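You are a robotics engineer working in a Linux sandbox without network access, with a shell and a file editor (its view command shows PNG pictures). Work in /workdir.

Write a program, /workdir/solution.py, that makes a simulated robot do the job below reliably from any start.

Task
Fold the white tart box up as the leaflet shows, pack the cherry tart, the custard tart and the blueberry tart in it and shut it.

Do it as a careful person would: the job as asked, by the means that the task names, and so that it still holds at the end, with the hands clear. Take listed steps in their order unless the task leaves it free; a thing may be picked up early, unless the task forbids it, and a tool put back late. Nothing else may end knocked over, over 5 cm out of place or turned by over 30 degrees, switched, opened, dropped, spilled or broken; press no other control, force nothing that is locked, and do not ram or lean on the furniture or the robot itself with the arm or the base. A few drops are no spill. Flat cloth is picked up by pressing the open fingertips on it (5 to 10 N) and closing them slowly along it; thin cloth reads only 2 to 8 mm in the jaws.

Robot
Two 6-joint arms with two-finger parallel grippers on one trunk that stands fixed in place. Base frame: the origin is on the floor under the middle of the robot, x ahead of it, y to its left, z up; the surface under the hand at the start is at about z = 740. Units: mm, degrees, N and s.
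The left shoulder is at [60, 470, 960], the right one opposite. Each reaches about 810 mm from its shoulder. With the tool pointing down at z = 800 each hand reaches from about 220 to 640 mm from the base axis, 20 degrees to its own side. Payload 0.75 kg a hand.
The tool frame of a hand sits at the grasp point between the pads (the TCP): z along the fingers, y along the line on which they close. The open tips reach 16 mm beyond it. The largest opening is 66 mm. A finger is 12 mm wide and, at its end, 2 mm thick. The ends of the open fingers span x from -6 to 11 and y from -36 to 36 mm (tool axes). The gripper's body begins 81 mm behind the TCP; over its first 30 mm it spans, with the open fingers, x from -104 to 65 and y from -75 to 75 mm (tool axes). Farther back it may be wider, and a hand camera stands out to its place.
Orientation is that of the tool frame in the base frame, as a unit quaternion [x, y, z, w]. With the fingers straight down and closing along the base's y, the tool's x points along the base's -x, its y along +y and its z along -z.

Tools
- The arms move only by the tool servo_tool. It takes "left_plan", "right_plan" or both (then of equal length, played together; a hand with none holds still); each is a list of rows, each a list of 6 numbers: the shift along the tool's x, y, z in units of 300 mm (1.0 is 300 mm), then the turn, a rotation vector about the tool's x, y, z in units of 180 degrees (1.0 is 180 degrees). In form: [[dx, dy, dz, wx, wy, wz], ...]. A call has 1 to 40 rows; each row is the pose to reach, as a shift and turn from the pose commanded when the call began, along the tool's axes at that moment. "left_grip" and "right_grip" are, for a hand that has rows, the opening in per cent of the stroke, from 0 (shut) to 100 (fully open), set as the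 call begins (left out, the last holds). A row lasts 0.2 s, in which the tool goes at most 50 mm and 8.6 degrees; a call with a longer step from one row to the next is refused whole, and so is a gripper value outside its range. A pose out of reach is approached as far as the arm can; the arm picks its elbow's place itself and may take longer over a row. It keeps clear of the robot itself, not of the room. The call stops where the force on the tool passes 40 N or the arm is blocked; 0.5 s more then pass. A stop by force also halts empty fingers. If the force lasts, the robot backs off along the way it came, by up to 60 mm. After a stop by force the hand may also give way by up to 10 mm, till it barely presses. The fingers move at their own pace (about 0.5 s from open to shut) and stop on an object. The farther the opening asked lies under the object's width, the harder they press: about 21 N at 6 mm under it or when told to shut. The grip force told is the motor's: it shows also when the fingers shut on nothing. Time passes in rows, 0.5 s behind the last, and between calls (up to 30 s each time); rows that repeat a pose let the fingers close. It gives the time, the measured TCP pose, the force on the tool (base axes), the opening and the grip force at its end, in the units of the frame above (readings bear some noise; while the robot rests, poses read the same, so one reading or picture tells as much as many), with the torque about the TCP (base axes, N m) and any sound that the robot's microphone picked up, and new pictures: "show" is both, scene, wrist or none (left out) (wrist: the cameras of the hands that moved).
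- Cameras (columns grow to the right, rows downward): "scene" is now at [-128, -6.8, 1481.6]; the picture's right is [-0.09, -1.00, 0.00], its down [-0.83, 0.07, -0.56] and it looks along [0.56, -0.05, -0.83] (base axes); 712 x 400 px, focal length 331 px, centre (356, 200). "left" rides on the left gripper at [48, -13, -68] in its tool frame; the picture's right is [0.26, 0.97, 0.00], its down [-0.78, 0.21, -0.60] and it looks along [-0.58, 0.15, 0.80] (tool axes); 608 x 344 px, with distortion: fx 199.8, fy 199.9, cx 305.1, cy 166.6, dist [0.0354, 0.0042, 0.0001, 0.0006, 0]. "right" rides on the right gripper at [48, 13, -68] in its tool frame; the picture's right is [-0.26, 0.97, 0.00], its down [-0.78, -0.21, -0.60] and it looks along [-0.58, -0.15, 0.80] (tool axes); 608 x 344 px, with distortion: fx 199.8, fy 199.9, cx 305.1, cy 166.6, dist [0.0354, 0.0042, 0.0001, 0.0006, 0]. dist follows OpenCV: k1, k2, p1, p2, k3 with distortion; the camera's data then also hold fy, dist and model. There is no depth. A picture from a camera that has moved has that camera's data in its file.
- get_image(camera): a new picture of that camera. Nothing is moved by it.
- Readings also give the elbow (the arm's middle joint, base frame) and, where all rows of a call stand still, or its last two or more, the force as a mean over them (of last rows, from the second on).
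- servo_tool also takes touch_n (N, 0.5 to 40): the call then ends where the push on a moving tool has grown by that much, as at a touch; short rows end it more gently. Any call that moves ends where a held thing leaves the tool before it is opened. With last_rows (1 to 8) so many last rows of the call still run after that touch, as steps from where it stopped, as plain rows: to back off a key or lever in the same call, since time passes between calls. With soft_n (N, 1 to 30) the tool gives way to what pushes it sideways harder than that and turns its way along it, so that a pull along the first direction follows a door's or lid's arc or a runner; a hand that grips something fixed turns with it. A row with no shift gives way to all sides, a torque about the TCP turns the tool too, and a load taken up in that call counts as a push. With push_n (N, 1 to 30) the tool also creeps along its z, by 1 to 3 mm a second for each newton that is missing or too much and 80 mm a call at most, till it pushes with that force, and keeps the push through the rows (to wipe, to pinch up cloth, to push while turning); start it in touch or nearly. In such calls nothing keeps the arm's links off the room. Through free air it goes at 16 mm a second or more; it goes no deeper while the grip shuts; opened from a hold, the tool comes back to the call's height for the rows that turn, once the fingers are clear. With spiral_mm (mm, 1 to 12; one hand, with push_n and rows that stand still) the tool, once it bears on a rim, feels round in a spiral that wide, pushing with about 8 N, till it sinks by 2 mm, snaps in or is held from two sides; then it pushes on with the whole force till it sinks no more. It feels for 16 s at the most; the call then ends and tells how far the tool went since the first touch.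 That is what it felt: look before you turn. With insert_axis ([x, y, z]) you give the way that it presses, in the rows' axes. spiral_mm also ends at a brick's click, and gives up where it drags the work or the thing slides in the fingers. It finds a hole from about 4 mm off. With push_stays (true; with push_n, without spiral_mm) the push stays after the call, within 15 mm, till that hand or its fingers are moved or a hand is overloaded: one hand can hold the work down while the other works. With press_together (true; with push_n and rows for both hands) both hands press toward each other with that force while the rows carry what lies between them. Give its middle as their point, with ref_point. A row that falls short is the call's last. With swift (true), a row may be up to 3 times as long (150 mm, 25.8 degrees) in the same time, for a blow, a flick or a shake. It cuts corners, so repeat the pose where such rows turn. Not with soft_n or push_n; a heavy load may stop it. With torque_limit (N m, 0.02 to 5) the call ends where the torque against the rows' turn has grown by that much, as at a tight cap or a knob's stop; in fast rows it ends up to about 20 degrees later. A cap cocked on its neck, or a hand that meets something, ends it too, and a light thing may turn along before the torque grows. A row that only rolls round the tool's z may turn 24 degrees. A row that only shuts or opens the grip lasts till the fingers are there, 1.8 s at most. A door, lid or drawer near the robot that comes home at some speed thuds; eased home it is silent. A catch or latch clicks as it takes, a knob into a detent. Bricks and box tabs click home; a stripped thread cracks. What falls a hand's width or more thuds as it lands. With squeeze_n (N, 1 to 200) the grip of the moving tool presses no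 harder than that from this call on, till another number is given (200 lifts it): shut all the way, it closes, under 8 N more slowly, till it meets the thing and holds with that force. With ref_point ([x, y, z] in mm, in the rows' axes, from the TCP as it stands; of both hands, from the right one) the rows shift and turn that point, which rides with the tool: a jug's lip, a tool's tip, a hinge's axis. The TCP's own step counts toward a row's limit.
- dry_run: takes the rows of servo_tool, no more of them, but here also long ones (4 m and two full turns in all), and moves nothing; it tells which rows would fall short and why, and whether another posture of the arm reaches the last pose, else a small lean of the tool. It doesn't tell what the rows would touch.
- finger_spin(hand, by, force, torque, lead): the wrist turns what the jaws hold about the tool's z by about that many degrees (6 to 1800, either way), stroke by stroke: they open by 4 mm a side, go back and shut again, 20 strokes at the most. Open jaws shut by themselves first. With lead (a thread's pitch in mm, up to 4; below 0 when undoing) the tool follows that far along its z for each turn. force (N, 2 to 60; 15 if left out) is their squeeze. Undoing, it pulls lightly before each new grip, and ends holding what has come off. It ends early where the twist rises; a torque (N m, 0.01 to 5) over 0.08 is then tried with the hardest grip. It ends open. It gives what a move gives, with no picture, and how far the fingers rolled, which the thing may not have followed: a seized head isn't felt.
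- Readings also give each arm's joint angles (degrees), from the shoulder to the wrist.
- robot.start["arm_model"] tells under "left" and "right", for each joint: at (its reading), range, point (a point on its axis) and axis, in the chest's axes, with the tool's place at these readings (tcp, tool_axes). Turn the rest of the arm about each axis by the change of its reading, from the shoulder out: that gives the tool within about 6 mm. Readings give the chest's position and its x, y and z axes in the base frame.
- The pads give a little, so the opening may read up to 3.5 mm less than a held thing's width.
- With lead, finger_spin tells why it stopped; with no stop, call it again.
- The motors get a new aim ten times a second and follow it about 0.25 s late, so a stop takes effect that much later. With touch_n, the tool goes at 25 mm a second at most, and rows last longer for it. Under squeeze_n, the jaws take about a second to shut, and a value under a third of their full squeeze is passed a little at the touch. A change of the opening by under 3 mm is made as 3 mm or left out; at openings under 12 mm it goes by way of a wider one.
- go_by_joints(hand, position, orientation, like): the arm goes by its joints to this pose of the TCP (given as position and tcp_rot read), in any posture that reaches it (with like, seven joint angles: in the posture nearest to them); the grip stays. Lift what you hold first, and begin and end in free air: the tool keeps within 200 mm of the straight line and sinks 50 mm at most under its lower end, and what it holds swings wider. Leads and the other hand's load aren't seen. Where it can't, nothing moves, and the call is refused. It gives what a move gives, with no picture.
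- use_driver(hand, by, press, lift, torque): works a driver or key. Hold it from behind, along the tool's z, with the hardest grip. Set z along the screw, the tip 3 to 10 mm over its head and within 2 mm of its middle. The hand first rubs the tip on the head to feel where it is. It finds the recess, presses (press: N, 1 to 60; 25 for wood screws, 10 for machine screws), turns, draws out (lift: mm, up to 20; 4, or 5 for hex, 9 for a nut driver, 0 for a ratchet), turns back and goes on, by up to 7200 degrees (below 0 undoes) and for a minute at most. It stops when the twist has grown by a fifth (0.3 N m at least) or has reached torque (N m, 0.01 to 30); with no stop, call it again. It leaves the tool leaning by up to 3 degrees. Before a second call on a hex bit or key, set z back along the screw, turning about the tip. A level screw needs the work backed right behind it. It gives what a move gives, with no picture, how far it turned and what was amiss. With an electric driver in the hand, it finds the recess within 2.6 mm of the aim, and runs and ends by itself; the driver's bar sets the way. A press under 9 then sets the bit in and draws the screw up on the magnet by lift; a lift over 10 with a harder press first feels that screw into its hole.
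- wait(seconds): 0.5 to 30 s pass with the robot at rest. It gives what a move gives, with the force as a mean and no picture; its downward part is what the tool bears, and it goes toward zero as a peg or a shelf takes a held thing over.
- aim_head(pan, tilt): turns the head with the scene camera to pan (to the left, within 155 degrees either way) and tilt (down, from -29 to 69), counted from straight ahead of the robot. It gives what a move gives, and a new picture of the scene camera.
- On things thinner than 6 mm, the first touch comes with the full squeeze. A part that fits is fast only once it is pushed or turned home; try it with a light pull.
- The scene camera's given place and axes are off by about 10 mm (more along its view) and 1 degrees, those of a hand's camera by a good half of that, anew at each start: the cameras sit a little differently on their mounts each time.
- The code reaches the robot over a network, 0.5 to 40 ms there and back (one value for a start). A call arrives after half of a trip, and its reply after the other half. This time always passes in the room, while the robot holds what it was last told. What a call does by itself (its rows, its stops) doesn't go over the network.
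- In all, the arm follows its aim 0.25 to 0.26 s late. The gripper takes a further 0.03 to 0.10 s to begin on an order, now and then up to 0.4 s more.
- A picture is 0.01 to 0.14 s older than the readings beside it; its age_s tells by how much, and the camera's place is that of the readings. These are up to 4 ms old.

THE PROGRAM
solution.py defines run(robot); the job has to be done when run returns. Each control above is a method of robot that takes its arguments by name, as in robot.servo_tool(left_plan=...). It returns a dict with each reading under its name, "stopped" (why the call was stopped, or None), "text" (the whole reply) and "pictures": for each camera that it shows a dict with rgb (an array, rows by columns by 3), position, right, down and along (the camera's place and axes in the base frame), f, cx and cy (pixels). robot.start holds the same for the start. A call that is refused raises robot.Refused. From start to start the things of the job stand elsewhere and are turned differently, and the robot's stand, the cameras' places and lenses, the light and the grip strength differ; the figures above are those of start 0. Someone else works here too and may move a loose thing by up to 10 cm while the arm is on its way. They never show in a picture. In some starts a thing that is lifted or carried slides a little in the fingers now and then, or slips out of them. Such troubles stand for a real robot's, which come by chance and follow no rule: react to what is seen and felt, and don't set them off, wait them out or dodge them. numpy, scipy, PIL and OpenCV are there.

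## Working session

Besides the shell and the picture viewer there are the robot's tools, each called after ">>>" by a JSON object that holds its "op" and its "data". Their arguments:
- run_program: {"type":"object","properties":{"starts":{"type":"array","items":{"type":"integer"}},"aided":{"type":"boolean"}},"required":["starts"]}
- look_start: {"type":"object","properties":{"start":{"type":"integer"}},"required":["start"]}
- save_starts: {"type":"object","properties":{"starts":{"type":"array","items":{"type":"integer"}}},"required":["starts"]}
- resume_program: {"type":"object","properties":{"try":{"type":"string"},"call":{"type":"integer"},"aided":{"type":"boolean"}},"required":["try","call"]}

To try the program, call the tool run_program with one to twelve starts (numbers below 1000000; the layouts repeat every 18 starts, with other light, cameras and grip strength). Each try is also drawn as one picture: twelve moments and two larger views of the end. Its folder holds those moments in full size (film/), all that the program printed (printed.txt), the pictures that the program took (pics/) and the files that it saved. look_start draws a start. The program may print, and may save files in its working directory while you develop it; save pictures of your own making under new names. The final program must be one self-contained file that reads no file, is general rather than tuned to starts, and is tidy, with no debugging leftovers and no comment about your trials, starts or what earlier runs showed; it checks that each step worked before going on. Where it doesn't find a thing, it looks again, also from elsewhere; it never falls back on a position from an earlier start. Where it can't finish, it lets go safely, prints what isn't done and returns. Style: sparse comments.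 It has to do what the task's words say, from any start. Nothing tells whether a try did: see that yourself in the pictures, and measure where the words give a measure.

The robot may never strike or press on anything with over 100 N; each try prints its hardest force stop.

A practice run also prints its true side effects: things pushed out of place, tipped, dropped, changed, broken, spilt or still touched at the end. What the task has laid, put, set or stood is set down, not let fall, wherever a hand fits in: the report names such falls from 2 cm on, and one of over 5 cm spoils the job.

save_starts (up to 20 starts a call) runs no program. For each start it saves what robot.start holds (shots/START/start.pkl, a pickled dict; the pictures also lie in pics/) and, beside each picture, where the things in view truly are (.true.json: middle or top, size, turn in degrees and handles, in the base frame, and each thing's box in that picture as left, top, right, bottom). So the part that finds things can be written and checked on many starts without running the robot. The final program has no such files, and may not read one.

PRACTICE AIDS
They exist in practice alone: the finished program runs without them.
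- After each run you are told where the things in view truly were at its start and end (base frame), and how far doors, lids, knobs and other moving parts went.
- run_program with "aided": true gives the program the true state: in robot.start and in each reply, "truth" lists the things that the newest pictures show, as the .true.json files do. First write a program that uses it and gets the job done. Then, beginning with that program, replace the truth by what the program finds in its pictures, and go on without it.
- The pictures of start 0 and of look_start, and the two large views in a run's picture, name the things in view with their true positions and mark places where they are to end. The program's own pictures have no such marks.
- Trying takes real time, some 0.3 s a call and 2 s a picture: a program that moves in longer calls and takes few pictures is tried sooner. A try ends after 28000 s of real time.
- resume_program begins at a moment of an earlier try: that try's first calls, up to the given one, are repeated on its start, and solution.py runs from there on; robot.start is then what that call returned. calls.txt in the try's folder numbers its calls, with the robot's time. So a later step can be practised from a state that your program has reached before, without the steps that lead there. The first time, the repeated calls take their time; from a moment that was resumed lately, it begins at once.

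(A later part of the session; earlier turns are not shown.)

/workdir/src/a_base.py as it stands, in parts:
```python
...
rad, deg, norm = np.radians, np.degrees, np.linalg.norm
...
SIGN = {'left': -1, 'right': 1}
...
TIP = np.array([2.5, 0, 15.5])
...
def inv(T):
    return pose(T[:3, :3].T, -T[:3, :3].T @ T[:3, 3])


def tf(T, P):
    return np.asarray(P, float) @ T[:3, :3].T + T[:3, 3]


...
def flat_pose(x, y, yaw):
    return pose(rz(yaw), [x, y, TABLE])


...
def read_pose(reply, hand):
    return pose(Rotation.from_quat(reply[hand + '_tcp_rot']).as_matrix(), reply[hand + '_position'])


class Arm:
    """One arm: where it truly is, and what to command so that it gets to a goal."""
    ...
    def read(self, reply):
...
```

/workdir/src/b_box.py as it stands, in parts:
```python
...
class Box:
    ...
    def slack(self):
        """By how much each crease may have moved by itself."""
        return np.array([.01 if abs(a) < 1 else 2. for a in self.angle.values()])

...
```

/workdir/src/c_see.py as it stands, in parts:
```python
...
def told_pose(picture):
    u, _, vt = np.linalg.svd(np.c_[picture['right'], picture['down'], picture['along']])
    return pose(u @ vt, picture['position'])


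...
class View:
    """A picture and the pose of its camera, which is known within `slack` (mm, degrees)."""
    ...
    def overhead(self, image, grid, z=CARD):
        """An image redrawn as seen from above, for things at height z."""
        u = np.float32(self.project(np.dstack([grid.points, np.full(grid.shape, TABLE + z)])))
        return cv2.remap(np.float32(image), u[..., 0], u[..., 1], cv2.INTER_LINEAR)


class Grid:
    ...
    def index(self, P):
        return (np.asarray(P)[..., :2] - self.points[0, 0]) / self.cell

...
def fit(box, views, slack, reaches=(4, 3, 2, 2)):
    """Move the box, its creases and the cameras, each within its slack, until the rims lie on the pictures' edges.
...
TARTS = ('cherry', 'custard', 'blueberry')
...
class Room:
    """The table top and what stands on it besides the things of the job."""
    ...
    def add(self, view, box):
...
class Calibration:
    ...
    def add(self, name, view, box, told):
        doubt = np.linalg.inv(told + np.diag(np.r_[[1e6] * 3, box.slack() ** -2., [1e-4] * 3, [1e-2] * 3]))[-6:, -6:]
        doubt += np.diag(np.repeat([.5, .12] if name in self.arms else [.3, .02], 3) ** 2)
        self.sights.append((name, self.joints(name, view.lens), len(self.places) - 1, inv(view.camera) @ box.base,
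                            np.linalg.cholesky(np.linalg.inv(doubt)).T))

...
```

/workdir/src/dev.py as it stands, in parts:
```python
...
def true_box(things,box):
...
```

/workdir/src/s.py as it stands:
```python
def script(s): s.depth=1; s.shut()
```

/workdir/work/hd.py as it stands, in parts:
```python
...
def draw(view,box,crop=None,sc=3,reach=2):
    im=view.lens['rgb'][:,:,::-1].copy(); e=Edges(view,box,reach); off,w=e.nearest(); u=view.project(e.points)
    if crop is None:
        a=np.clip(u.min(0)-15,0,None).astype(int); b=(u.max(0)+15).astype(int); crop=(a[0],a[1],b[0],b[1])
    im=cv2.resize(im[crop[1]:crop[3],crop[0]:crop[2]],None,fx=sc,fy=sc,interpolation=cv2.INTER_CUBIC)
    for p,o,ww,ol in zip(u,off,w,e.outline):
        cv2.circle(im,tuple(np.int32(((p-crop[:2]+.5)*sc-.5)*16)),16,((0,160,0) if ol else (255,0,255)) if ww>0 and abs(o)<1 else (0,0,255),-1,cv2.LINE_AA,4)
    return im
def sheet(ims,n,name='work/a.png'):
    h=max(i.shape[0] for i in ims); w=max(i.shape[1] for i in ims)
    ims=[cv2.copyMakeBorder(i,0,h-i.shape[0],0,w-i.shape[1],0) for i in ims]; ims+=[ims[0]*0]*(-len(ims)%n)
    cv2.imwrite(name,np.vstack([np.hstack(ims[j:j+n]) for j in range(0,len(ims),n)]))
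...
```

```bash
cd /workdir; cat > work/g1.py <<'E'
import sys
exec(open('work/hd.py').read())
for d in sys.argv[1:]:
    L=pickle.load(open('runs/%s/log.pkl'%d,'rb')); print(d)
    held=None
    for i,r in enumerate(L):
        if r.get('call')!='servo_tool' or not r.get('truth'): continue
        for h in SIGN:
            a=Arm(h); a.cal=r['cal'][h]; a.read(r); P=a.pose
            for t in r['truth']:
                if t['name'] in [k+' tart' for k in TARTS] and norm(t['centre']-tf(P,TIP))<30 and a.width<57:
                    print(i,h[0],t['name'][:3],'in tool',tf(inv(P),t['centre']),'tilt',t.get('tilt'),'z',t['centre'][2],'w %.1f f %.1f'%(a.width,a.grip_force),'slant %.0f'%deg(np.arccos(-P[2,2])),(r['stopped'] or '')[-20:])
E
OMP_NUM_THREADS=1 python3 work/g1.py 060_start2 060_start8 060_start7 | awk 'NR<140'
```

```text
060_start2
252 r cus in tool [3.8 0.1 8.1] tilt 1 z 753.0 w 42.8 f 7.9 slant 8 
253 r cus in tool [4.1 0.3 7.7] tilt 1 z 817.0 w 42.6 f 3.7 slant 8 
254 r cus in tool [4.4 0.8 8.1] tilt 1 z 817.0 w 42.6 f 3.3 slant 8 
255 r cus in tool [4.1 0.6 8.7] tilt 1 z 776.0 w 42.6 f 3.8 slant 8 
256 r cus in tool [4.5 0.1 8.3] tilt 1 z 774.0 w 42.6 f 4.0 slant 8 
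257 r cus in tool [ 4.5 -0.2  7.8] tilt 1 z 777.0 w 42.6 f 3.0 slant 8 
258 r cus in tool [4.2 0.5 7.8] tilt 1 z 776.0 w 42.6 f 3.4 slant 8 
259 r cus in tool [4.4 0.5 8.4] tilt 0 z 751.0 w 42.4 f 3.5 slant 8 
735 r che in tool [2.3 0.5 8.4] tilt 7 z 754.0 w 42.8 f 2.5 slant 16 
748 r che in tool [3.8 2.  9.2] tilt 9 z 754.0 w 42.4 f 6.1 slant 17 
749 r che in tool [3.2 1.9 9.5] tilt 9 z 818.0 w 42.4 f 3.6 slant 16 
750 r che in tool [ 3.9  0.5 10.3] tilt 9 z 817.0 w 42.4 f 3.8 slant 15 
752 r che in tool [3.5 1.2 9.6] tilt 9 z 779.0 w 42.4 f 3.4 slant 16 
753 r che in tool [3.3 1.2 9.9] tilt 9 z 780.0 w 42.4 f 4.0 slant 16 
754 r che in tool [4.  0.9 9.7] tilt 9 z 780.0 w 42.4 f 3.7 slant 16 
755 r che in tool [3.8 0.7 9.8] tilt 9 z 778.0 w 42.4 f 3.9 slant 16 
756 r che in tool [3.4 1.3 7.8] tilt 11 z 758.0 w 42.3 f 3.5 slant 16 
772 r cus in tool [ 4.6 -0.4  8. ] tilt 3 z 753.0 w 43.8 f 7.7 slant 8 
773 r cus in tool [5.1 0.4 7.9] tilt 3 z 817.0 w 43.7 f 2.5 slant 8 
774 r cus in tool [ 4.2 -0.8  7.5] tilt 2 z 818.0 w 43.7 f 2.2 slant 8 
776 r cus in tool [ 4.7 -0.3  7.9] tilt 2 z 782.0 w 43.7 f 2.4 slant 8 
777 r cus in tool [ 4.2 -1.3  7.7] tilt 3 z 781.0 w 43.7 f 2.3 slant 8 
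778 r cus in tool [ 4.4 -1.2  7.5] tilt 3 z 778.0 w 43.7 f 2.2 slant 8 
779 r cus in tool [ 4.3 -0.9  7.9] tilt 3 z 781.0 w 43.7 f 1.7 slant 8 
780 r cus in tool [ 4.4 -0.8  7.5] tilt 2 z 756.0 w 43.7 f 2.5 slant 8 
796 r blu in tool [6.1 0.2 8.4] tilt 2 z 752.0 w 44.0 f 2.6 slant 16 
797 r blu in tool [17.4 -0.1 12.2] tilt 31 z 808.0 w 44.2 f 0.0 slant 16 
811 r blu in tool [ 4.8  0.5 -6.1] tilt 90 z 766.0 w 18.3 f 1.2 slant 16 
812 r blu in tool [ 5.3  0.2 -6.1] tilt 90 z 859.0 w 18.6 f 4.6 slant 16 
822 r blu in tool [ 4.3 -0.1  9.1] tilt 2 z 752.0 w 44.4 f 1.3 slant 16 
823 r blu in tool [4.6 0.3 8.1] tilt 3 z 818.0 w 44.9 f 1.7 slant 16 
824 r blu in tool [3.9 0.1 7.6] tilt 2 z 821.0 w 44.9 f 1.5 slant 16 
826 r blu in tool [ 3.6 -0.1  7.8] tilt 2 z 782.0 w 44.9 f 2.5 slant 16 
827 r blu in tool [4.1 0.4 7.7] tilt 3 z 782.0 w 44.9 f 2.0 slant 16 
828 r blu in tool [ 4.6 -0.4  7.9] tilt 2 z 781.0 w 44.9 f 2.3 slant 16 
829 r blu in tool [ 3.8 -0.7  8.1] tilt 2 z 781.0 w 44.9 f 1.9 slant 16 
830 r blu in tool [ 4.6 -0.2  7.8] tilt 3 z 757.0 w 44.9 f 2.3 slant 16 
060_start8
353 r cus in tool [ 2.3 -2.8  8.7] tilt 1 z 753.0 w 43.5 f 3.4 slant 8 
354 r cus in tool [ 2.5 -2.9  8.4] tilt 1 z 774.0 w 43.5 f 3.4 slant 8 
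355 r cus in tool [ 2.7 -3.2  7.5] tilt 1 z 777.0 w 43.5 f 3.0 slant 8 
356 r cus in tool [ 2.7 -2.3  8.4] tilt 1 z 776.0 w 43.5 f 3.3 slant 8 
357 r cus in tool [ 3.1 -2.9  8.5] tilt 1 z 776.0 w 43.5 f 3.5 slant 8 
358 r cus in tool [ 2.9 -2.9  8.5] tilt 1 z 776.0 w 43.5 f 3.6 slant 8 
359 r cus in tool [ 2.2 -2.8  8.3] tilt 1 z 776.0 w 43.5 f 3.2 slant 8 
360 r cus in tool [ 2.4 -3.   8.2] tilt 1 z 752.0 w 43.5 f 3.4 slant 8 
736 r che in tool [-0.2  0.7  7.7] tilt 4 z 752.0 w 42.0 f 1.9 slant 8 
737 r che in tool [0.1 1.1 7.3] tilt 3 z 818.0 w 42.3 f 3.6 slant 8 
738 r che in tool [0.1 1.7 6.7] tilt 3 z 817.0 w 42.3 f 4.1 slant 7 
740 r che in tool [0.1 2.2 6.2] tilt 4 z 782.0 w 42.3 f 3.9 slant 8 
741 r che in tool [0.6 1.6 6.3] tilt 4 z 780.0 w 42.3 f 4.3 slant 8 
742 r che in tool [-0.   1.8  7. ] tilt 4 z 777.0 w 42.3 f 3.6 slant 8 
743 r che in tool [0.4 1.9 6.2] tilt 4 z 783.0 w 42.3 f 3.0 slant 8 
744 r che in tool [0.3 1.7 4.9] tilt 0 z 755.0 w 42.0 f 3.3 slant 8 
757 r cus in tool [-1.2 -3.   7.6] tilt 4 z 754.0 w 40.8 f 10.2 slant 8 
758 r cus in tool [-1.  -2.2  7.5] tilt 4 z 821.0 w 41.1 f 5.0 slant 8 
759 r cus in tool [ 5.2 -3.1  6.9] tilt 4 z 817.0 w 41.1 f 4.9 slant 8 
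761 r cus in tool [ 5.3 -3.5  7.5] tilt 4 z 782.0 w 41.1 f 5.2 slant 8 
762 r cus in tool [ 5.4 -2.5  6.5] tilt 4 z 779.0 w 41.1 f 4.7 slant 8 
763 r cus in tool [ 5.4 -3.2  6.6] tilt 4 z 782.0 w 41.1 f 4.7 slant 8 
764 r cus in tool [ 4.9 -2.9  6.7] tilt 4 z 781.0 w 41.1 f 4.6 slant 8 
765 r cus in tool [ 5.8 -2.9  6.5] tilt 2 z 755.0 w 41.1 f 4.5 slant 8 
781 r blu in tool [-1.3 -2.6  6.7] tilt 5 z 754.0 w 41.1 f 2.5 slant 8 
782 r blu in tool [-1.1 -2.2  7.5] tilt 6 z 820.0 w 41.7 f 3.8 slant 8 
783 r blu in tool [-1.3 -2.5  7.4] tilt 6 z 820.0 w 41.7 f 3.9 slant 8 
785 r blu in tool [-0.7 -3.2  7.5] tilt 6 z 778.0 w 41.7 f 4.5 slant 8 
786 r blu in tool [-1.1 -2.4  7.4] tilt 6 z 779.0 w 41.7 f 4.0 slant 8 
787 r blu in tool [-1.4 -3.5  7.4] tilt 6 z 785.0 w 41.7 f 3.8 slant 9 
788 r blu in tool [-0.9 -2.7  7. ] tilt 6 z 781.0 w 41.7 f 4.3 slant 8 
789 r blu in tool [-1.1 -2.9  7.1] tilt 0 z 754.0 w 41.4 f 4.0 slant 8 
060_start7
120 l blu in tool [ 4.6 -3.3  5.4] tilt 0 z 752.0 w 43.2 f 2.5 slant 33 
121 l blu in tool [ 4.4 -3.4  5.8] tilt 0 z 777.0 w 43.2 f 3.1 slant 33 
122 l blu in tool [ 4.  -3.7  5.8] tilt 0 z 775.0 w 43.2 f 3.2 slant 33 
123 l blu in tool [ 4.5 -3.   5.7] tilt 0 z 779.0 w 43.2 f 2.9 slant 33 
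124 l blu in tool [ 4.9 -3.4  5.1] tilt 0 z 776.0 w 43.2 f 3.2 slant 33 
125 l blu in tool [ 4.2 -3.6  5.8] tilt 0 z 779.0 w 43.2 f 3.0 slant 33 
126 l blu in tool [ 4.6 -3.1  5.5] tilt 0 z 777.0 w 43.2 f 2.3 slant 33 
127 l blu in tool [ 4.6 -3.7  5.5] tilt 0 z 754.0 w 43.2 f 3.1 slant 33 
169 r cus in tool [ 9.1  0.3 11.8] tilt 1 z 752.0 w 47.2 f 1.3 slant 16 
170 r cus in tool [ 9.8  0.3 12.1] tilt 1 z 771.0 w 47.2 f 1.9 slant 16 
171 r cus in tool [10.2  0.1 11.9] tilt 0 z 778.0 w 47.2 f 2.2 slant 17 
172 r cus in tool [ 9.4 -0.  11.7] tilt 1 z 778.0 w 47.2 f 1.5 slant 17 
173 r cus in tool [ 9.9 -0.6 11.9] tilt 0 z 774.0 w 47.2 f 1.7 slant 16 
174 r cus in tool [ 9.5 -0.2 11.7] tilt 1 z 779.0 w 47.2 f 2.2 slant 17 
175 r cus in tool [ 9.7 -0.7 12. ] tilt 1 z 775.0 w 47.2 f 2.2 slant 17 
176 r cus in tool [ 9.7 -0.5 11. ] tilt 0 z 752.0 w 47.2 f 2.1 slant 16 
190 r che in tool [8.2 1.8 9.3] tilt 2 z 753.0 w 47.2 f 1.6 slant 8 
191 r che in tool [ 8.8  1.6 10.2] tilt 2 z 777.0 w 47.2 f 1.6 slant 8 
192 r che in tool [ 9.1  0.2 10.2] tilt 3 z 779.0 w 47.2 f 1.4 slant 8 
193 r che in tool [8.6 0.7 9.8] tilt 3 z 777.0 w 47.2 f 1.7 slant 8 
194 r che in tool [ 9.4  0.8 10. ] tilt 3 z 777.0 w 47.2 f 1.2 slant 8 
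195 r che in tool [ 8.3  0.7 10.3] tilt 3 z 775.0 w 47.2 f 1.9 slant 8 
196 r che in tool [9.3 0.3 9.8] tilt 3 z 776.0 w 47.2 f 1.3 slant 8 
197 r che in tool [8.2 0.1 8.6] tilt 1 z 752.0 w 47.2 f 1.5 slant 8 
211 l blu in tool [1.5 3.3 7.8] tilt 4 z 753.0 w 45.5 f 1.8 slant 24 
212 l blu in tool [1.4 3.6 7.9] tilt 3 z 777.0 w 45.5 f 1.1 slant 24 
213 l blu in tool [1.9 3.8 7.5] tilt 3 z 775.0 w 45.5 f 2.3 slant 24 
214 l blu in tool [2.3 3.6 8.1] tilt 3 z 776.0 w 45.5 f 1.5 slant 24 
215 l blu in tool [1.9 3.3 7.8] tilt 3 z 775.0 w 45.5 f 1.5 slant 24 
216 l blu in tool [2.4 3.3 8.3] tilt 3 z 775.0 w 45.5 f 2.6 slant 24 
217 l blu in tool [2.2 3.5 7.3] tilt 3 z 778.0 w 45.5 f 1.5 slant 24 
218 l blu in tool [2.  4.  7.8] tilt 0 z 751.0 w 45.5 f 1.9 slant 24 
819 r che in tool [ 9.2 -1.1  7.7] tilt 0 z 751.0 w 41.6 f 9.7 slant 16 
820 r che in tool [ 9.6 -1.2  7.2] tilt 0 z 815.0 w 41.6 f 5.0 slant 16 
821 r che in tool [7.6 2.4 8.4] tilt 0 z 815.0 w 41.9 f 4.9 slant 16 
823 r che in tool [7.5 1.8 8.6] tilt 0 z 781.0 w 41.9 f 4.4 slant 16 
824 r che in tool [7.3 2.3 7.8] tilt 0 z 781.0 w 41.9 f 4.7 slant 16 
825 r che in tool [7.3 1.8 7.6] tilt 0 z 780.0 w 41.6 f 4.6 slant 16 
826 r che in tool [7.7 2.5 8.6] tilt 0 z 781.0 w 41.6 f 4.8 slant 16 
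827 r che in tool [6.7 2.2 7.5] tilt 0 z 754.0 w 41.6 f 3.8 slant 16 
843 r cus in tool [ 8.9 -0.8  9.3] tilt 7 z 753.0 w 43.2 f 3.7 slant 8 
844 r cus in tool [ 9.3 -1.6  9.3] tilt 6 z 813.0 w 43.2 f 2.9 slant 8 
845 r cus in tool [7.6 2.  9.3] tilt 7 z 817.0 w 43.2 f 3.1 slant 8 
847 r cus in tool [8.5 2.9 9.1] tilt 7 z 776.0 w 43.2 f 2.9 slant 8 
848 r cus in tool [7.6 2.3 9. ] tilt 6 z 779.0 w 43.2 f 2.9 slant 8 
849 r cus in tool [8.  2.2 9.2] tilt 7 z 779.0 w 43.2 f 3.1 slant 8 
850 r cus in tool [8.5 2.3 9. ] tilt 7 z 779.0 w 43.2 f 2.9 slant 8 
851 r cus in tool [7.9 2.2 8.9] tilt 3 z 755.0 w 43.2 f 2.9 slant 8 
867 l blu in tool [-0.4 -4.   5.6] tilt 0 z 751.0 w 43.6 f 2.9 slant 24 
868 l blu in tool [ 0.3 -3.7  5.3] tilt 0 z 818.0 w 43.6 f 2.7 slant 24 
869 l blu in tool [ 2.5 -3.2  4.7] tilt 1 z 826.0 w 43.6 f 2.7 slant 25 
871 l blu in tool [ 2.  -3.3  5.3] tilt 1 z 785.0 w 43.6 f 2.5 slant 25 
872 l blu in tool [ 2.4 -3.1  5. ] tilt 1 z 784.0 w 43.6 f 2.7 slant 25 
873 l blu in tool [ 2.2 -3.5  5.2] tilt 0 z 778.0 w 43.6 f 2.7 slant 24 
874 l blu in tool [ 1.4 -3.   5.2] tilt 1 z 785.0 w 43.6 f 2.4 slant 24 
875 l blu in tool [ 1.5 -2.9  5.8] tilt 0 z 754.0 w 43.6 f 2.1 slant 24 
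```

```bash
cd /workdir; python3 - <<'E'
import pickle,numpy as np,cv2
L=pickle.load(open('runs/060_start2/log.pkl','rb'))
for i in (798,799,802,805,811,812,813):
    print(i,[t for t in L[i]['truth'] if t['name']=='blueberry tart'])
a=cv2.resize(L[802]['pictures']['scene']['rgb'][130:260,380:620,::-1],None,fx=5,fy=5,interpolation=cv2.INTER_CUBIC)
b=cv2.resize(L[805]['pictures']['right']['rgb'][:,:,::-1],None,fx=1200/608,fy=1200/608,interpolation=cv2.INTER_CUBIC)
c=cv2.resize(L[790]['pictures']['right']['rgb'][:,:,::-1],None,fx=1200/608,fy=1200/608,interpolation=cv2.INTER_CUBIC)
cv2.imwrite('work/a.png',np.vstack([a,b,c]))
E
```

```text
798 [{'name': 'blueberry tart', 'centre': [317.0, -309.0, 762.0], 'size': [53.0, 53.0, 22.0], 'yaw': -48.0, 'tilt': 66, 'foot_top_z': [723.0, 801.0]}]
799 [{'name': 'blueberry tart', 'centre': [312.0, -306.0, 762.0], 'size': [53.0, 53.0, 22.0], 'yaw': -46.0, 'tilt': 66, 'foot_top_z': [725.0, 799.0]}]
802 [{'name': 'blueberry tart', 'centre': [312.0, -306.0, 762.0], 'size': [53.0, 53.0, 22.0], 'yaw': -46.0, 'tilt': 66, 'foot_top_z': [725.0, 799.0]}]
805 [{'name': 'blueberry tart', 'centre': [312.0, -306.0, 762.0], 'size': [53.0, 53.0, 22.0], 'yaw': -46.0, 'tilt': 66, 'foot_top_z': [725.0, 799.0]}]
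811 [{'name': 'blueberry tart', 'centre': [310.0, -315.0, 766.0], 'size': [53.0, 53.0, 22.0], 'yaw': -14.0, 'tilt': 90, 'foot_top_z': [729.0, 803.0]}]
812 [{'name': 'blueberry tart', 'centre': [306.0, -316.0, 859.0], 'size': [53.0, 53.0, 22.0], 'yaw': -14.0, 'tilt': 90, 'foot_top_z': [822.0, 896.0]}]
813 [{'name': 'blueberry tart', 'centre': [315.0, -284.0, 751.0], 'size': [53.0, 53.0, 22.0], 'yaw': -48.0, 'tilt': 0, 'foot_top_z': [740.0, 763.0]}]
```

View /workdir/work/a.png

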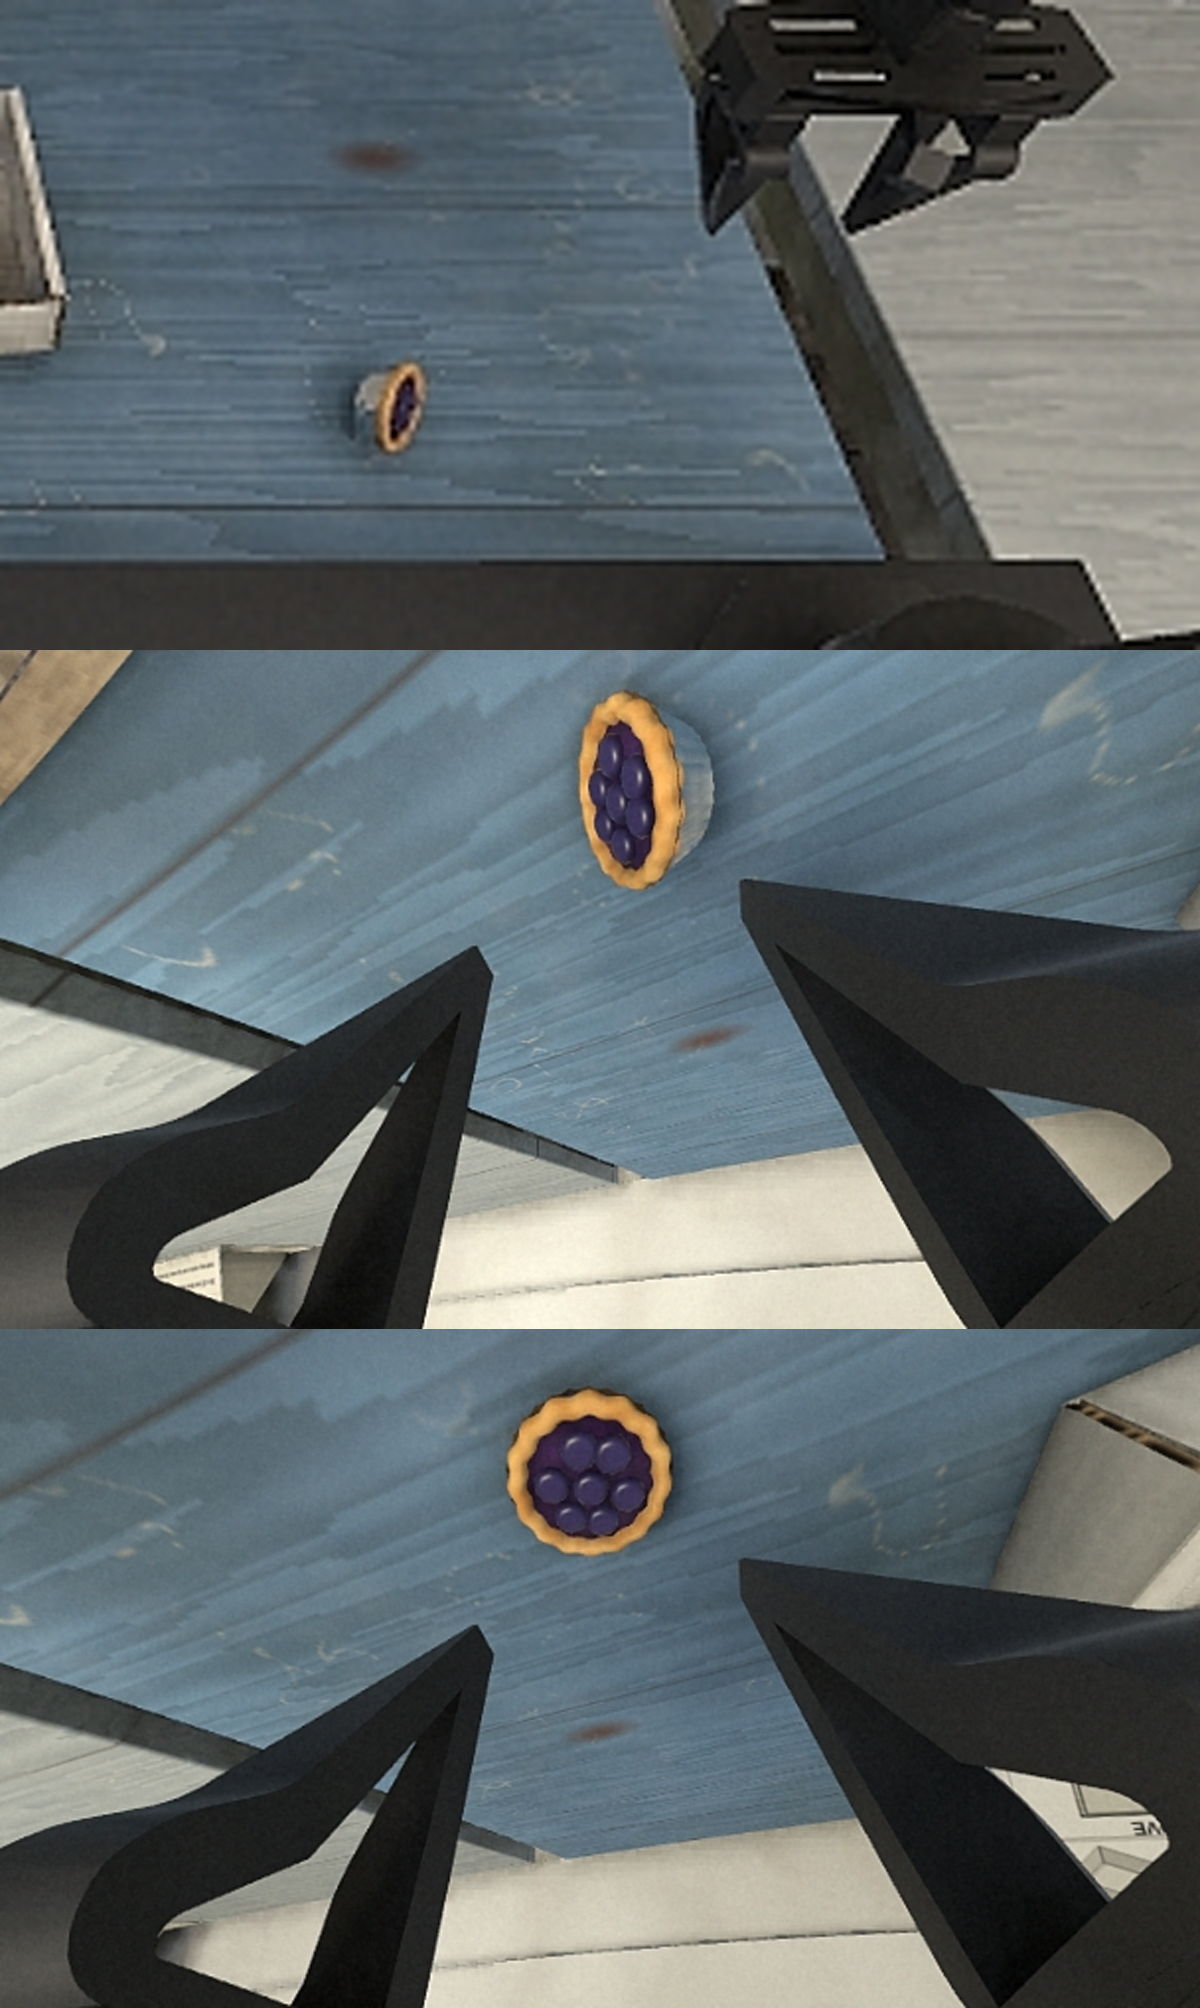

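```bash
cd /workdir; cat > work/g2.py <<'E'
import sys
exec(open('work/hd.py').read())
for d in sys.argv[1:]:
    L=pickle.load(open('runs/%s/log.pkl'%d,'rb')); print(d)
    last={}
    for i,r in enumerate(L):
        for t in r.get('truth') or []:
            n=t['name']
            if 'white tart box' in n and 'leaflet' not in n or n.endswith(' tart'): continue
            k=np.r_[t.get('centre',t.get('top')),t.get('yaw',0)]
            if n not in last or abs(k-last[n][0]).max()>1.1: print(i,n,k,'(last seen at %s)'%(last[n][1] if n in last else None), t.get('size') if n not in last else '')
            last[n]=k,i
E
python3 work/g2.py 060_start7 060_start8 060_start2; cat work/tr.py
```

```text
060_start7
0 leaflet [591. 480. 873. -38.] (last seen at None) [420.0, 193.0, 265.0]
19 leaflet [598. 498. 873. -41.] (last seen at 16) 
060_start8
18 leaflet [721. 162. 873. -88.] (last seen at None) [420.0, 193.0, 265.0]
060_start2
16 leaflet [ 763.  106.  873. -106.] (last seen at None) [420.0, 193.0, 265.0]
# trace: python3 work/tr.py run hand i0 i1 [x y yaw] [crease]
import sys,glob,pickle
exec(open('src/a_base.py').read()); exec(open('src/b_box.py').read()); exec(open('src/dev.py').read())
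d=sorted(glob.glob('runs/*'))[-1] if sys.argv[1]=='-' else glob.glob('runs/%s*'%sys.argv[1])[0]
L=pickle.load(open(d+'/log.pkl','rb')); h=sys.argv[2]; i0,i1=int(sys.argv[3]),int(sys.argv[4]); cr=sys.argv[5].replace('_',' ') if len(sys.argv)>5 else None
box=Box(np.eye(4)); a=Arm(h)
for i,r in enumerate(L[:i1+1]):
    if r.get('truth') and r.get('call','get_image')=='get_image': true_box(r['truth'],box)
    if i<i0 or h+'_position' not in r or r['call']=='get_image': continue
    a.cal=r['cal'][h]; a.read(r); E=box.base if cr is None else box.crease(cr)@shift(0,0,-1.5); T=inv(E)@a.pose; w=a.width
    print(i,r['call'][:5],tf(T,TIP+[0,w/2,0]),tf(T,TIP-[0,w/2,0]),'z',T[:3,2]*100,'F',(E[:3,:3].T@a.force).round(),'w',w,r[h+'_finger_force'],'q',a.q.round())
```

```bash
cd /workdir; python3 work/tr.py 060_start8 left 172 191 near_side; python3 - <<'E'
import pickle,numpy as np,cv2
exec(open('work/hd.py').read())
L=pickle.load(open('runs/060_start7/log.pkl','rb'))
for i in range(0,29):
    r=L[i]
    if 'left_position' in r: print(i,r.get('call'),r['left_position'],np.round(read_pose(r,'left')[:3,2],2),r['left_force'],r['left_elbow'])
ims=[L[i]['pictures']['scene']['rgb'][:,:,::-1] for i in (8,9,28,51) if 'scene' in L[i].get('pictures',{})]
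print(len(ims)); sheet(ims,2)
E
```

```text
173 servo [494.9 -60.8 209.3] [430.8 -45.3 209.2] z [   0.2    0.1 -100. ] F [ 1. -0. -0.] w 66.0 0.1 q [  6. -18. 127.   3.  71.   8.]
174 servo [70.4 59.4 89.1] [70.4 -6.4 93.7] z [-20.3  -6.8 -97.7] F [ 1.  1. -1.] w 66.0 0.0 q [ 58.  28.  93.   3.  46. 163.]
177 servo [69.  59.9  2. ] [69.2 -5.9  6.5] z [-20.5  -6.8 -97.6] F [-1. -0. -0.] w 66.0 0.0 q [ 58.  38.  94.   3.  34. 163.]
178 servo [67.9 59.8  3.9] [67.9 -6.1  8.7] z [-21.   -7.1 -97.5] F [-1. -1.  0.] w 66.0 0.1 q [ 58.  38.  94.   3.  34. 164.]
179 servo [67.8 59.9  1.2] [68.  -5.7  5.5] z [-20.9  -6.6 -97.6] F [ 4.  0. 20.] w 65.7 0.1 q [ 58.  39.  94.   3.  34. 163.]
180 servo [67.9 59.5  1. ] [70.6 -5.8  3.8] z [-20.8  -5.  -97.7] F [-8. -4. 16.] w 65.4 0.1 q [ 58.  39.  94.   5.  34. 164.]
181 servo [67.9 59.5  1.1] [70.6 -5.7  3.7] z [-20.5  -4.8 -97.8] F [-0. -1. 20.] w 65.4 0.1 q [ 58.  39.  94.   5.  35. 164.]
182 servo [69.1 60.   1. ] [70.5 -5.9  3.4] z [-20.3  -3.9 -97.8] F [ 2.  1. 28.] w 66.0 0.0 q [ 58.  39.  94.   6.  35. 162.]
183 servo [69.7 60.2  1.4] [70.5 -5.8  3.5] z [-20.1  -3.4 -97.9] F [ 3. -0. 24.] w 66.0 0.1 q [ 57.  39.  94.   6.  35. 161.]
184 servo [70.  54.1  1.1] [70.5 -5.9  3.2] z [-21.1  -3.6 -97.7] F [ 0.  3. 32.] w 60.0 9.2 q [ 57.  39.  94.   7.  34. 160.]
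185 servo [70.  53.9  2.1] [70.5 -6.1  3.4] z [-20.9  -2.2 -97.8] F [ 4.  7. 24.] w 60.0 8.8 q [ 57.  39.  94.   8.  35. 159.]
186 servo [70.2 49.2 22.2] [70.6 -6.6  3.8] z [-20.6  30.5 -93. ] F [ 2.  8. 25.] w 58.8 8.7 q [ 48.  43.  85.  31.  52. 139.]
187 servo [70.3 38.  37.5] [70.5 -6.1  4.3] z [-20.6  58.8 -78.2] F [ 0.  7. 23.] w 55.2 7.8 q [ 42.  51.  74.  43.  71. 132.]
188 servo [70.4 32.4 41.9] [70.1 -4.3  4.4] z [-19.7  70.1 -68.6] F [ 0. -1.  5.] w 52.5 9.3 q [ 40.  56.  67.  48.  80. 132.]
189 servo [66.5 38.5 50.5] [65.4 -8.2  4.3] z [-21.1  69.  -69.2] F [-3. -2. -1.] w 65.7 0.1 q [ 40.  56.  67.  48.  79. 131.]
190 servo [ 68.5  38.  132.2] [67.5 -9.4 86.3] z [-20.9  68.2 -70.1] F [ 3.  2. -1.] w 66.0 0.2 q [ 40.  46.  68.  46.  85. 137.]
191 servo [494.5 -53.6 212.1] [430.2 -38.6 212.6] z [  -1.3   -1.8 -100. ] F [-0.  0.  0.] w 66.0 0.1 q [  6. -21. 129.   4.  70.   8.]
0 None [396.8, 400.5, 1063.4] [-0.  0. -1.] [0.4, -0.9, 0.2] [105.1, 461.0, 1261.9]
1 go_by_joints [396.7, 400.3, 1062.2] [-0.  0. -1.] [-0.4, -0.4, 1.0] [105.8, 460.0, 1261.8]
2 go_by_joints [396.6, 400.3, 1062.0] [-0.  0. -1.] [0.2, 0.4, 1.3] [105.8, 460.0, 1261.8]
3 servo_tool [396.7, 400.6, 1060.5] [-0.  0. -1.] [1.4, 0.4, 1.2] [105.8, 460.0, 1261.8]
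4 servo_tool [300.2, 440.8, 964.4] [-0. -0. -1.] [-0.1, -0.1, -0.1] [20.9, 474.8, 1263.0]
5 servo_tool [300.3, 440.8, 964.5] [-0. -0. -1.] [-0.6, 0.1, -0.2] [20.9, 474.8, 1263.0]
6 servo_tool [300.3, 440.7, 964.6] [-0.  0. -1.] [-1.5, 0.7, -0.4] [20.9, 474.8, 1263.0]
7 aim_head [300.3, 440.7, 964.6] [-0.  0. -1.] [-1.2, 0.6, -0.7] [20.9, 474.8, 1263.0]
10 servo_tool [449.1, 145.3, 958.5] [ 0.1  0.3 -0.9] [-3.1, 4.3, -1.1] [216.0, 300.0, 1160.9]
11 servo_tool [458.2, 130.1, 958.9] [ 0.2  0.3 -0.9] [-2.0, 2.6, -1.1] [224.2, 287.0, 1141.9]
13 servo_tool [225.6, 529.4, 902.9] [ 0.3 -0.6 -0.7] [0.4, 0.1, -1.0] [56.9, 465.0, 1265.9]
15 servo_tool [454.2, 269.4, 862.1] [ 0.2 -0.3 -0.9] [-1.6, 0.0, -0.3] [194.9, 419.0, 1230.2]
17 servo_tool [250.2, 310.2, 927.0] [ 0.7  0.  -0.8] [0.6, -1.4, -0.4] [37.0, 533.1, 1257.9]
19 servo_tool [470.0, 420.8, 928.4] [-0.3 -0.6 -0.7] [-0.4, -1.7, 2.3] [262.1, 498.0, 1188.0]
21 servo_tool [415.2, 194.8, 861.3] [ 0.4  0.  -0.9] [-1.8, 2.1, -1.3] [169.1, 362.9, 1224.9]
23 servo_tool [338.4, 436.6, 922.6] [ 0.3 -0.6 -0.8] [0.4, 0.2, -0.8] [58.9, 470.0, 1265.9]
25 servo_tool [438.3, 111.4, 956.0] [ 0.2  0.3 -0.9] [-1.2, 1.1, -0.2] [213.0, 279.9, 1144.1]
27 servo_tool [440.3, 110.1, 956.0] [ 0.2  0.3 -0.9] [2.3, -2.3, 1.4] [214.1, 279.0, 1142.1]
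28 servo_tool [300.5, 441.5, 963.3] [ 0.  0. -1.] [0.0, -0.1, -1.4] [19.9, 475.1, 1263.0]
2
```

View /workdir/work/a.png

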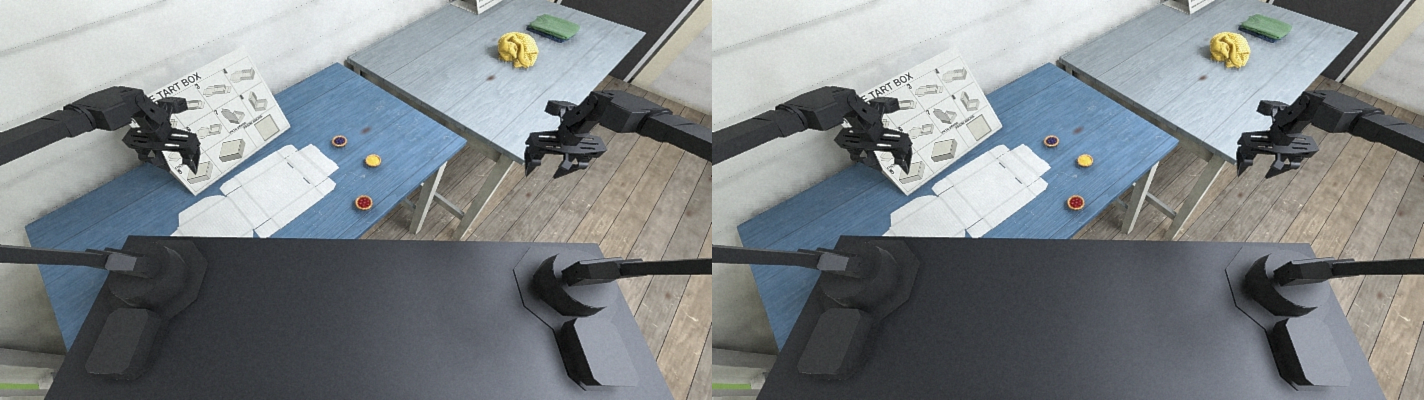

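```bash
cd /workdir; cat > work/g3.py <<'E'
exec(open('work/hd.py').read())
import sys
ims=[]
for d in sys.argv[1:]:
    L=pickle.load(open('runs/%s/log.pkl'%d,'rb'))
    i=[i for i,r in enumerate(L) if r.get('call')=='get_image' and 'scene' in r['pictures']][0]
    r=L[i]; b=Box(np.eye(4)); true_box(r['truth'],b)
    lf=[t for e in L for t in e.get('truth') or [] if t['name']=='leaflet'][0]
    v=View(r['pictures']['scene'],told_pose(r['pictures']['scene']),(10,1)); fit(b,[v],np.r_[[.001]*3,b.slack()],(12,8,6,4,3,2,2))
    room=Room(); room.add(v,b); g=room.grid
    im=np.uint8(np.clip(v.overhead(v.rgb,g,0)[...,::-1]*200,0,255))
    im[room.obstacle<0]=im[room.obstacle<0]//2+np.uint8([0,0,120]); 
    im[abs(room.edge)<6]=(0,255,0)
    P=tf(flat_pose(*lf['centre'][:2],lf['yaw']),[[210,96,0],[210,-96,0],[-210,-96,0],[-210,96,0]])
    cv2.polylines(im,[np.int32(g.index(P))],True,(0,255,255))
    ims.append(cv2.resize(im.transpose(1,0,2)[::-1,::-1],None,fx=2,fy=2))
sheet(ims,2)
E
OMP_NUM_THREADS=1 python3 work/g3.py 060_start7 059_start11 059_start16 060_start8
```

```text
(no output)
```

View /workdir/work/a.png

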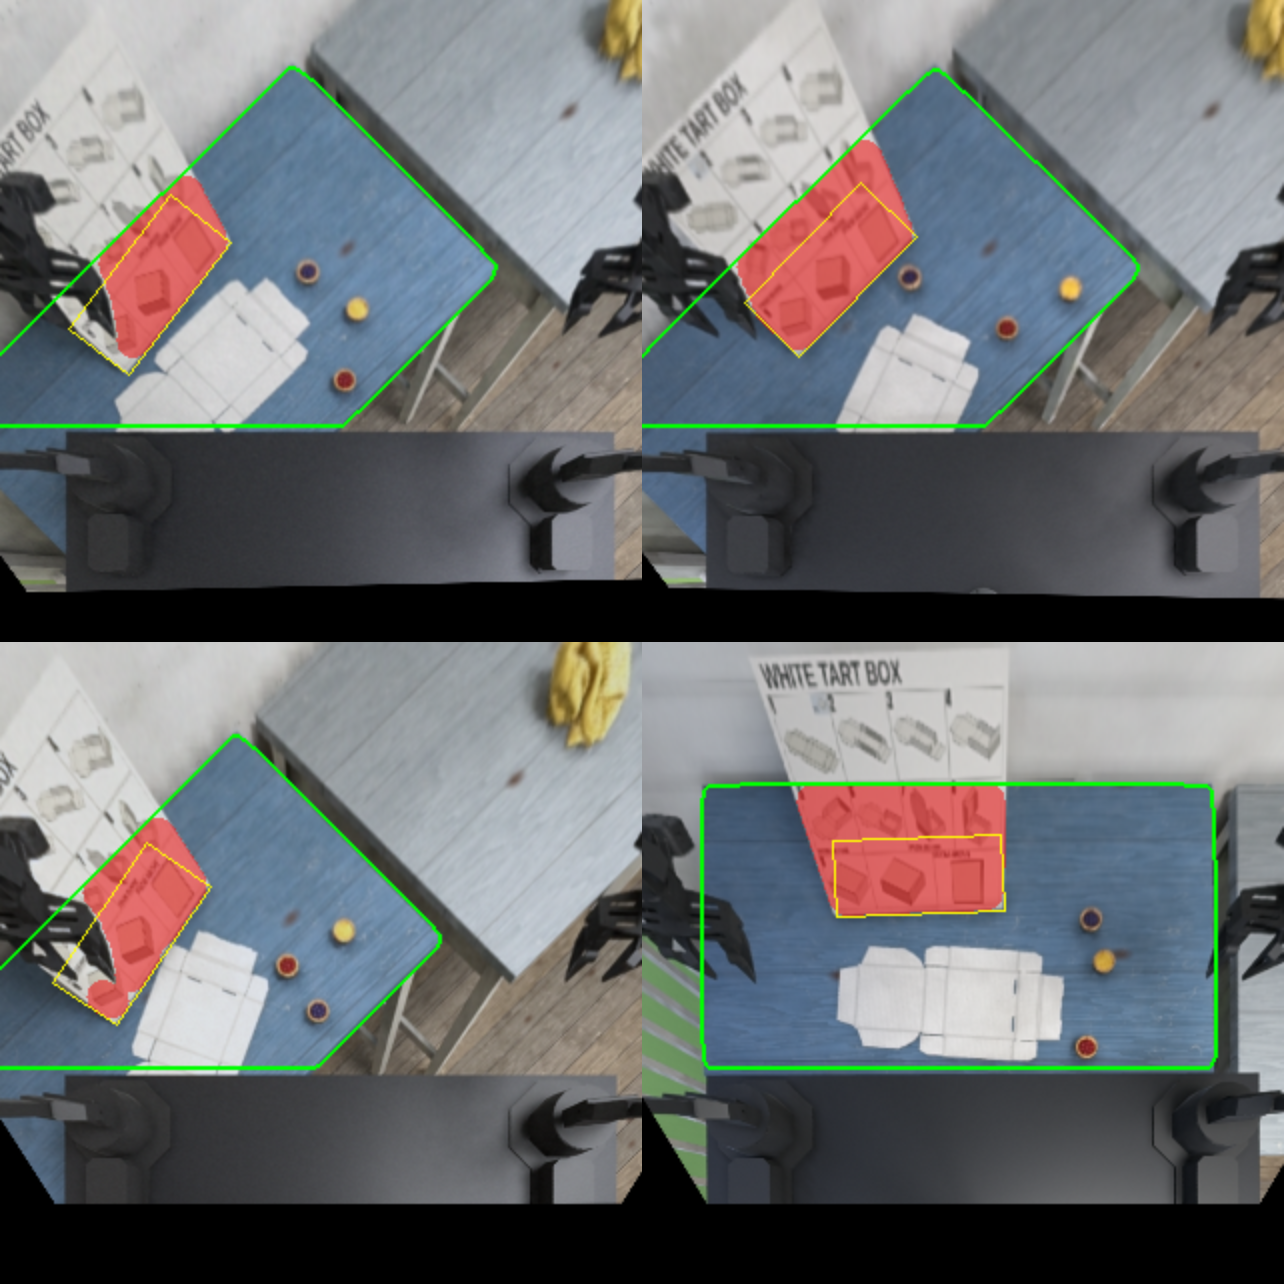

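```bash
cd /workdir; cat > work/g4.py <<'E'
exec(open('work/hd.py').read())
import sys
L=pickle.load(open('runs/%s/log.pkl'%sys.argv[1],'rb')); ims=[]
for i in map(int,sys.argv[2].split(',')):
    r=L[i]; b=Box(*r['true']); views=[View(L[i+k]['pictures'][n],L[i+k]['camera'],(.5,.04) if n=='scene' else (.5,.15)) for k in range(r['views']) for n in L[i+k]['pictures']]
    _,sh=fit(b,views,np.r_[10,10,3,b.slack()/20],(5,3,2,2)); print(i,sh,[fit(Box(b.base,b.angle),[v],np.r_[[.01]*3,b.slack()/20],(2,))[1] for v in views])
    ims.append(draw(views[0],b,sc=3))
    if len(sys.argv)>3:
        for v in views[1:]: ims.append(draw(v,b,(0,0,608,344),sc=1))
sheet(ims,2)
E
OMP_NUM_THREADS=1 python3 work/g4.py 060_start7 431,446,629,776 1
```

```text
431 0.6272753045626857 [np.float64(0.6990375933599667), np.float64(0.5045522343154967)]
446 0.4628869665682952 [np.float64(0.6286895416617255), np.float64(0.2113422892906498)]
629 0.4733121939818472 [np.float64(0.6803903808973222), np.float64(0.2398785731043037)]
776 0.5369956935519538 [np.float64(0.5157138866273719), np.float64(0.5963542767846035)]
```

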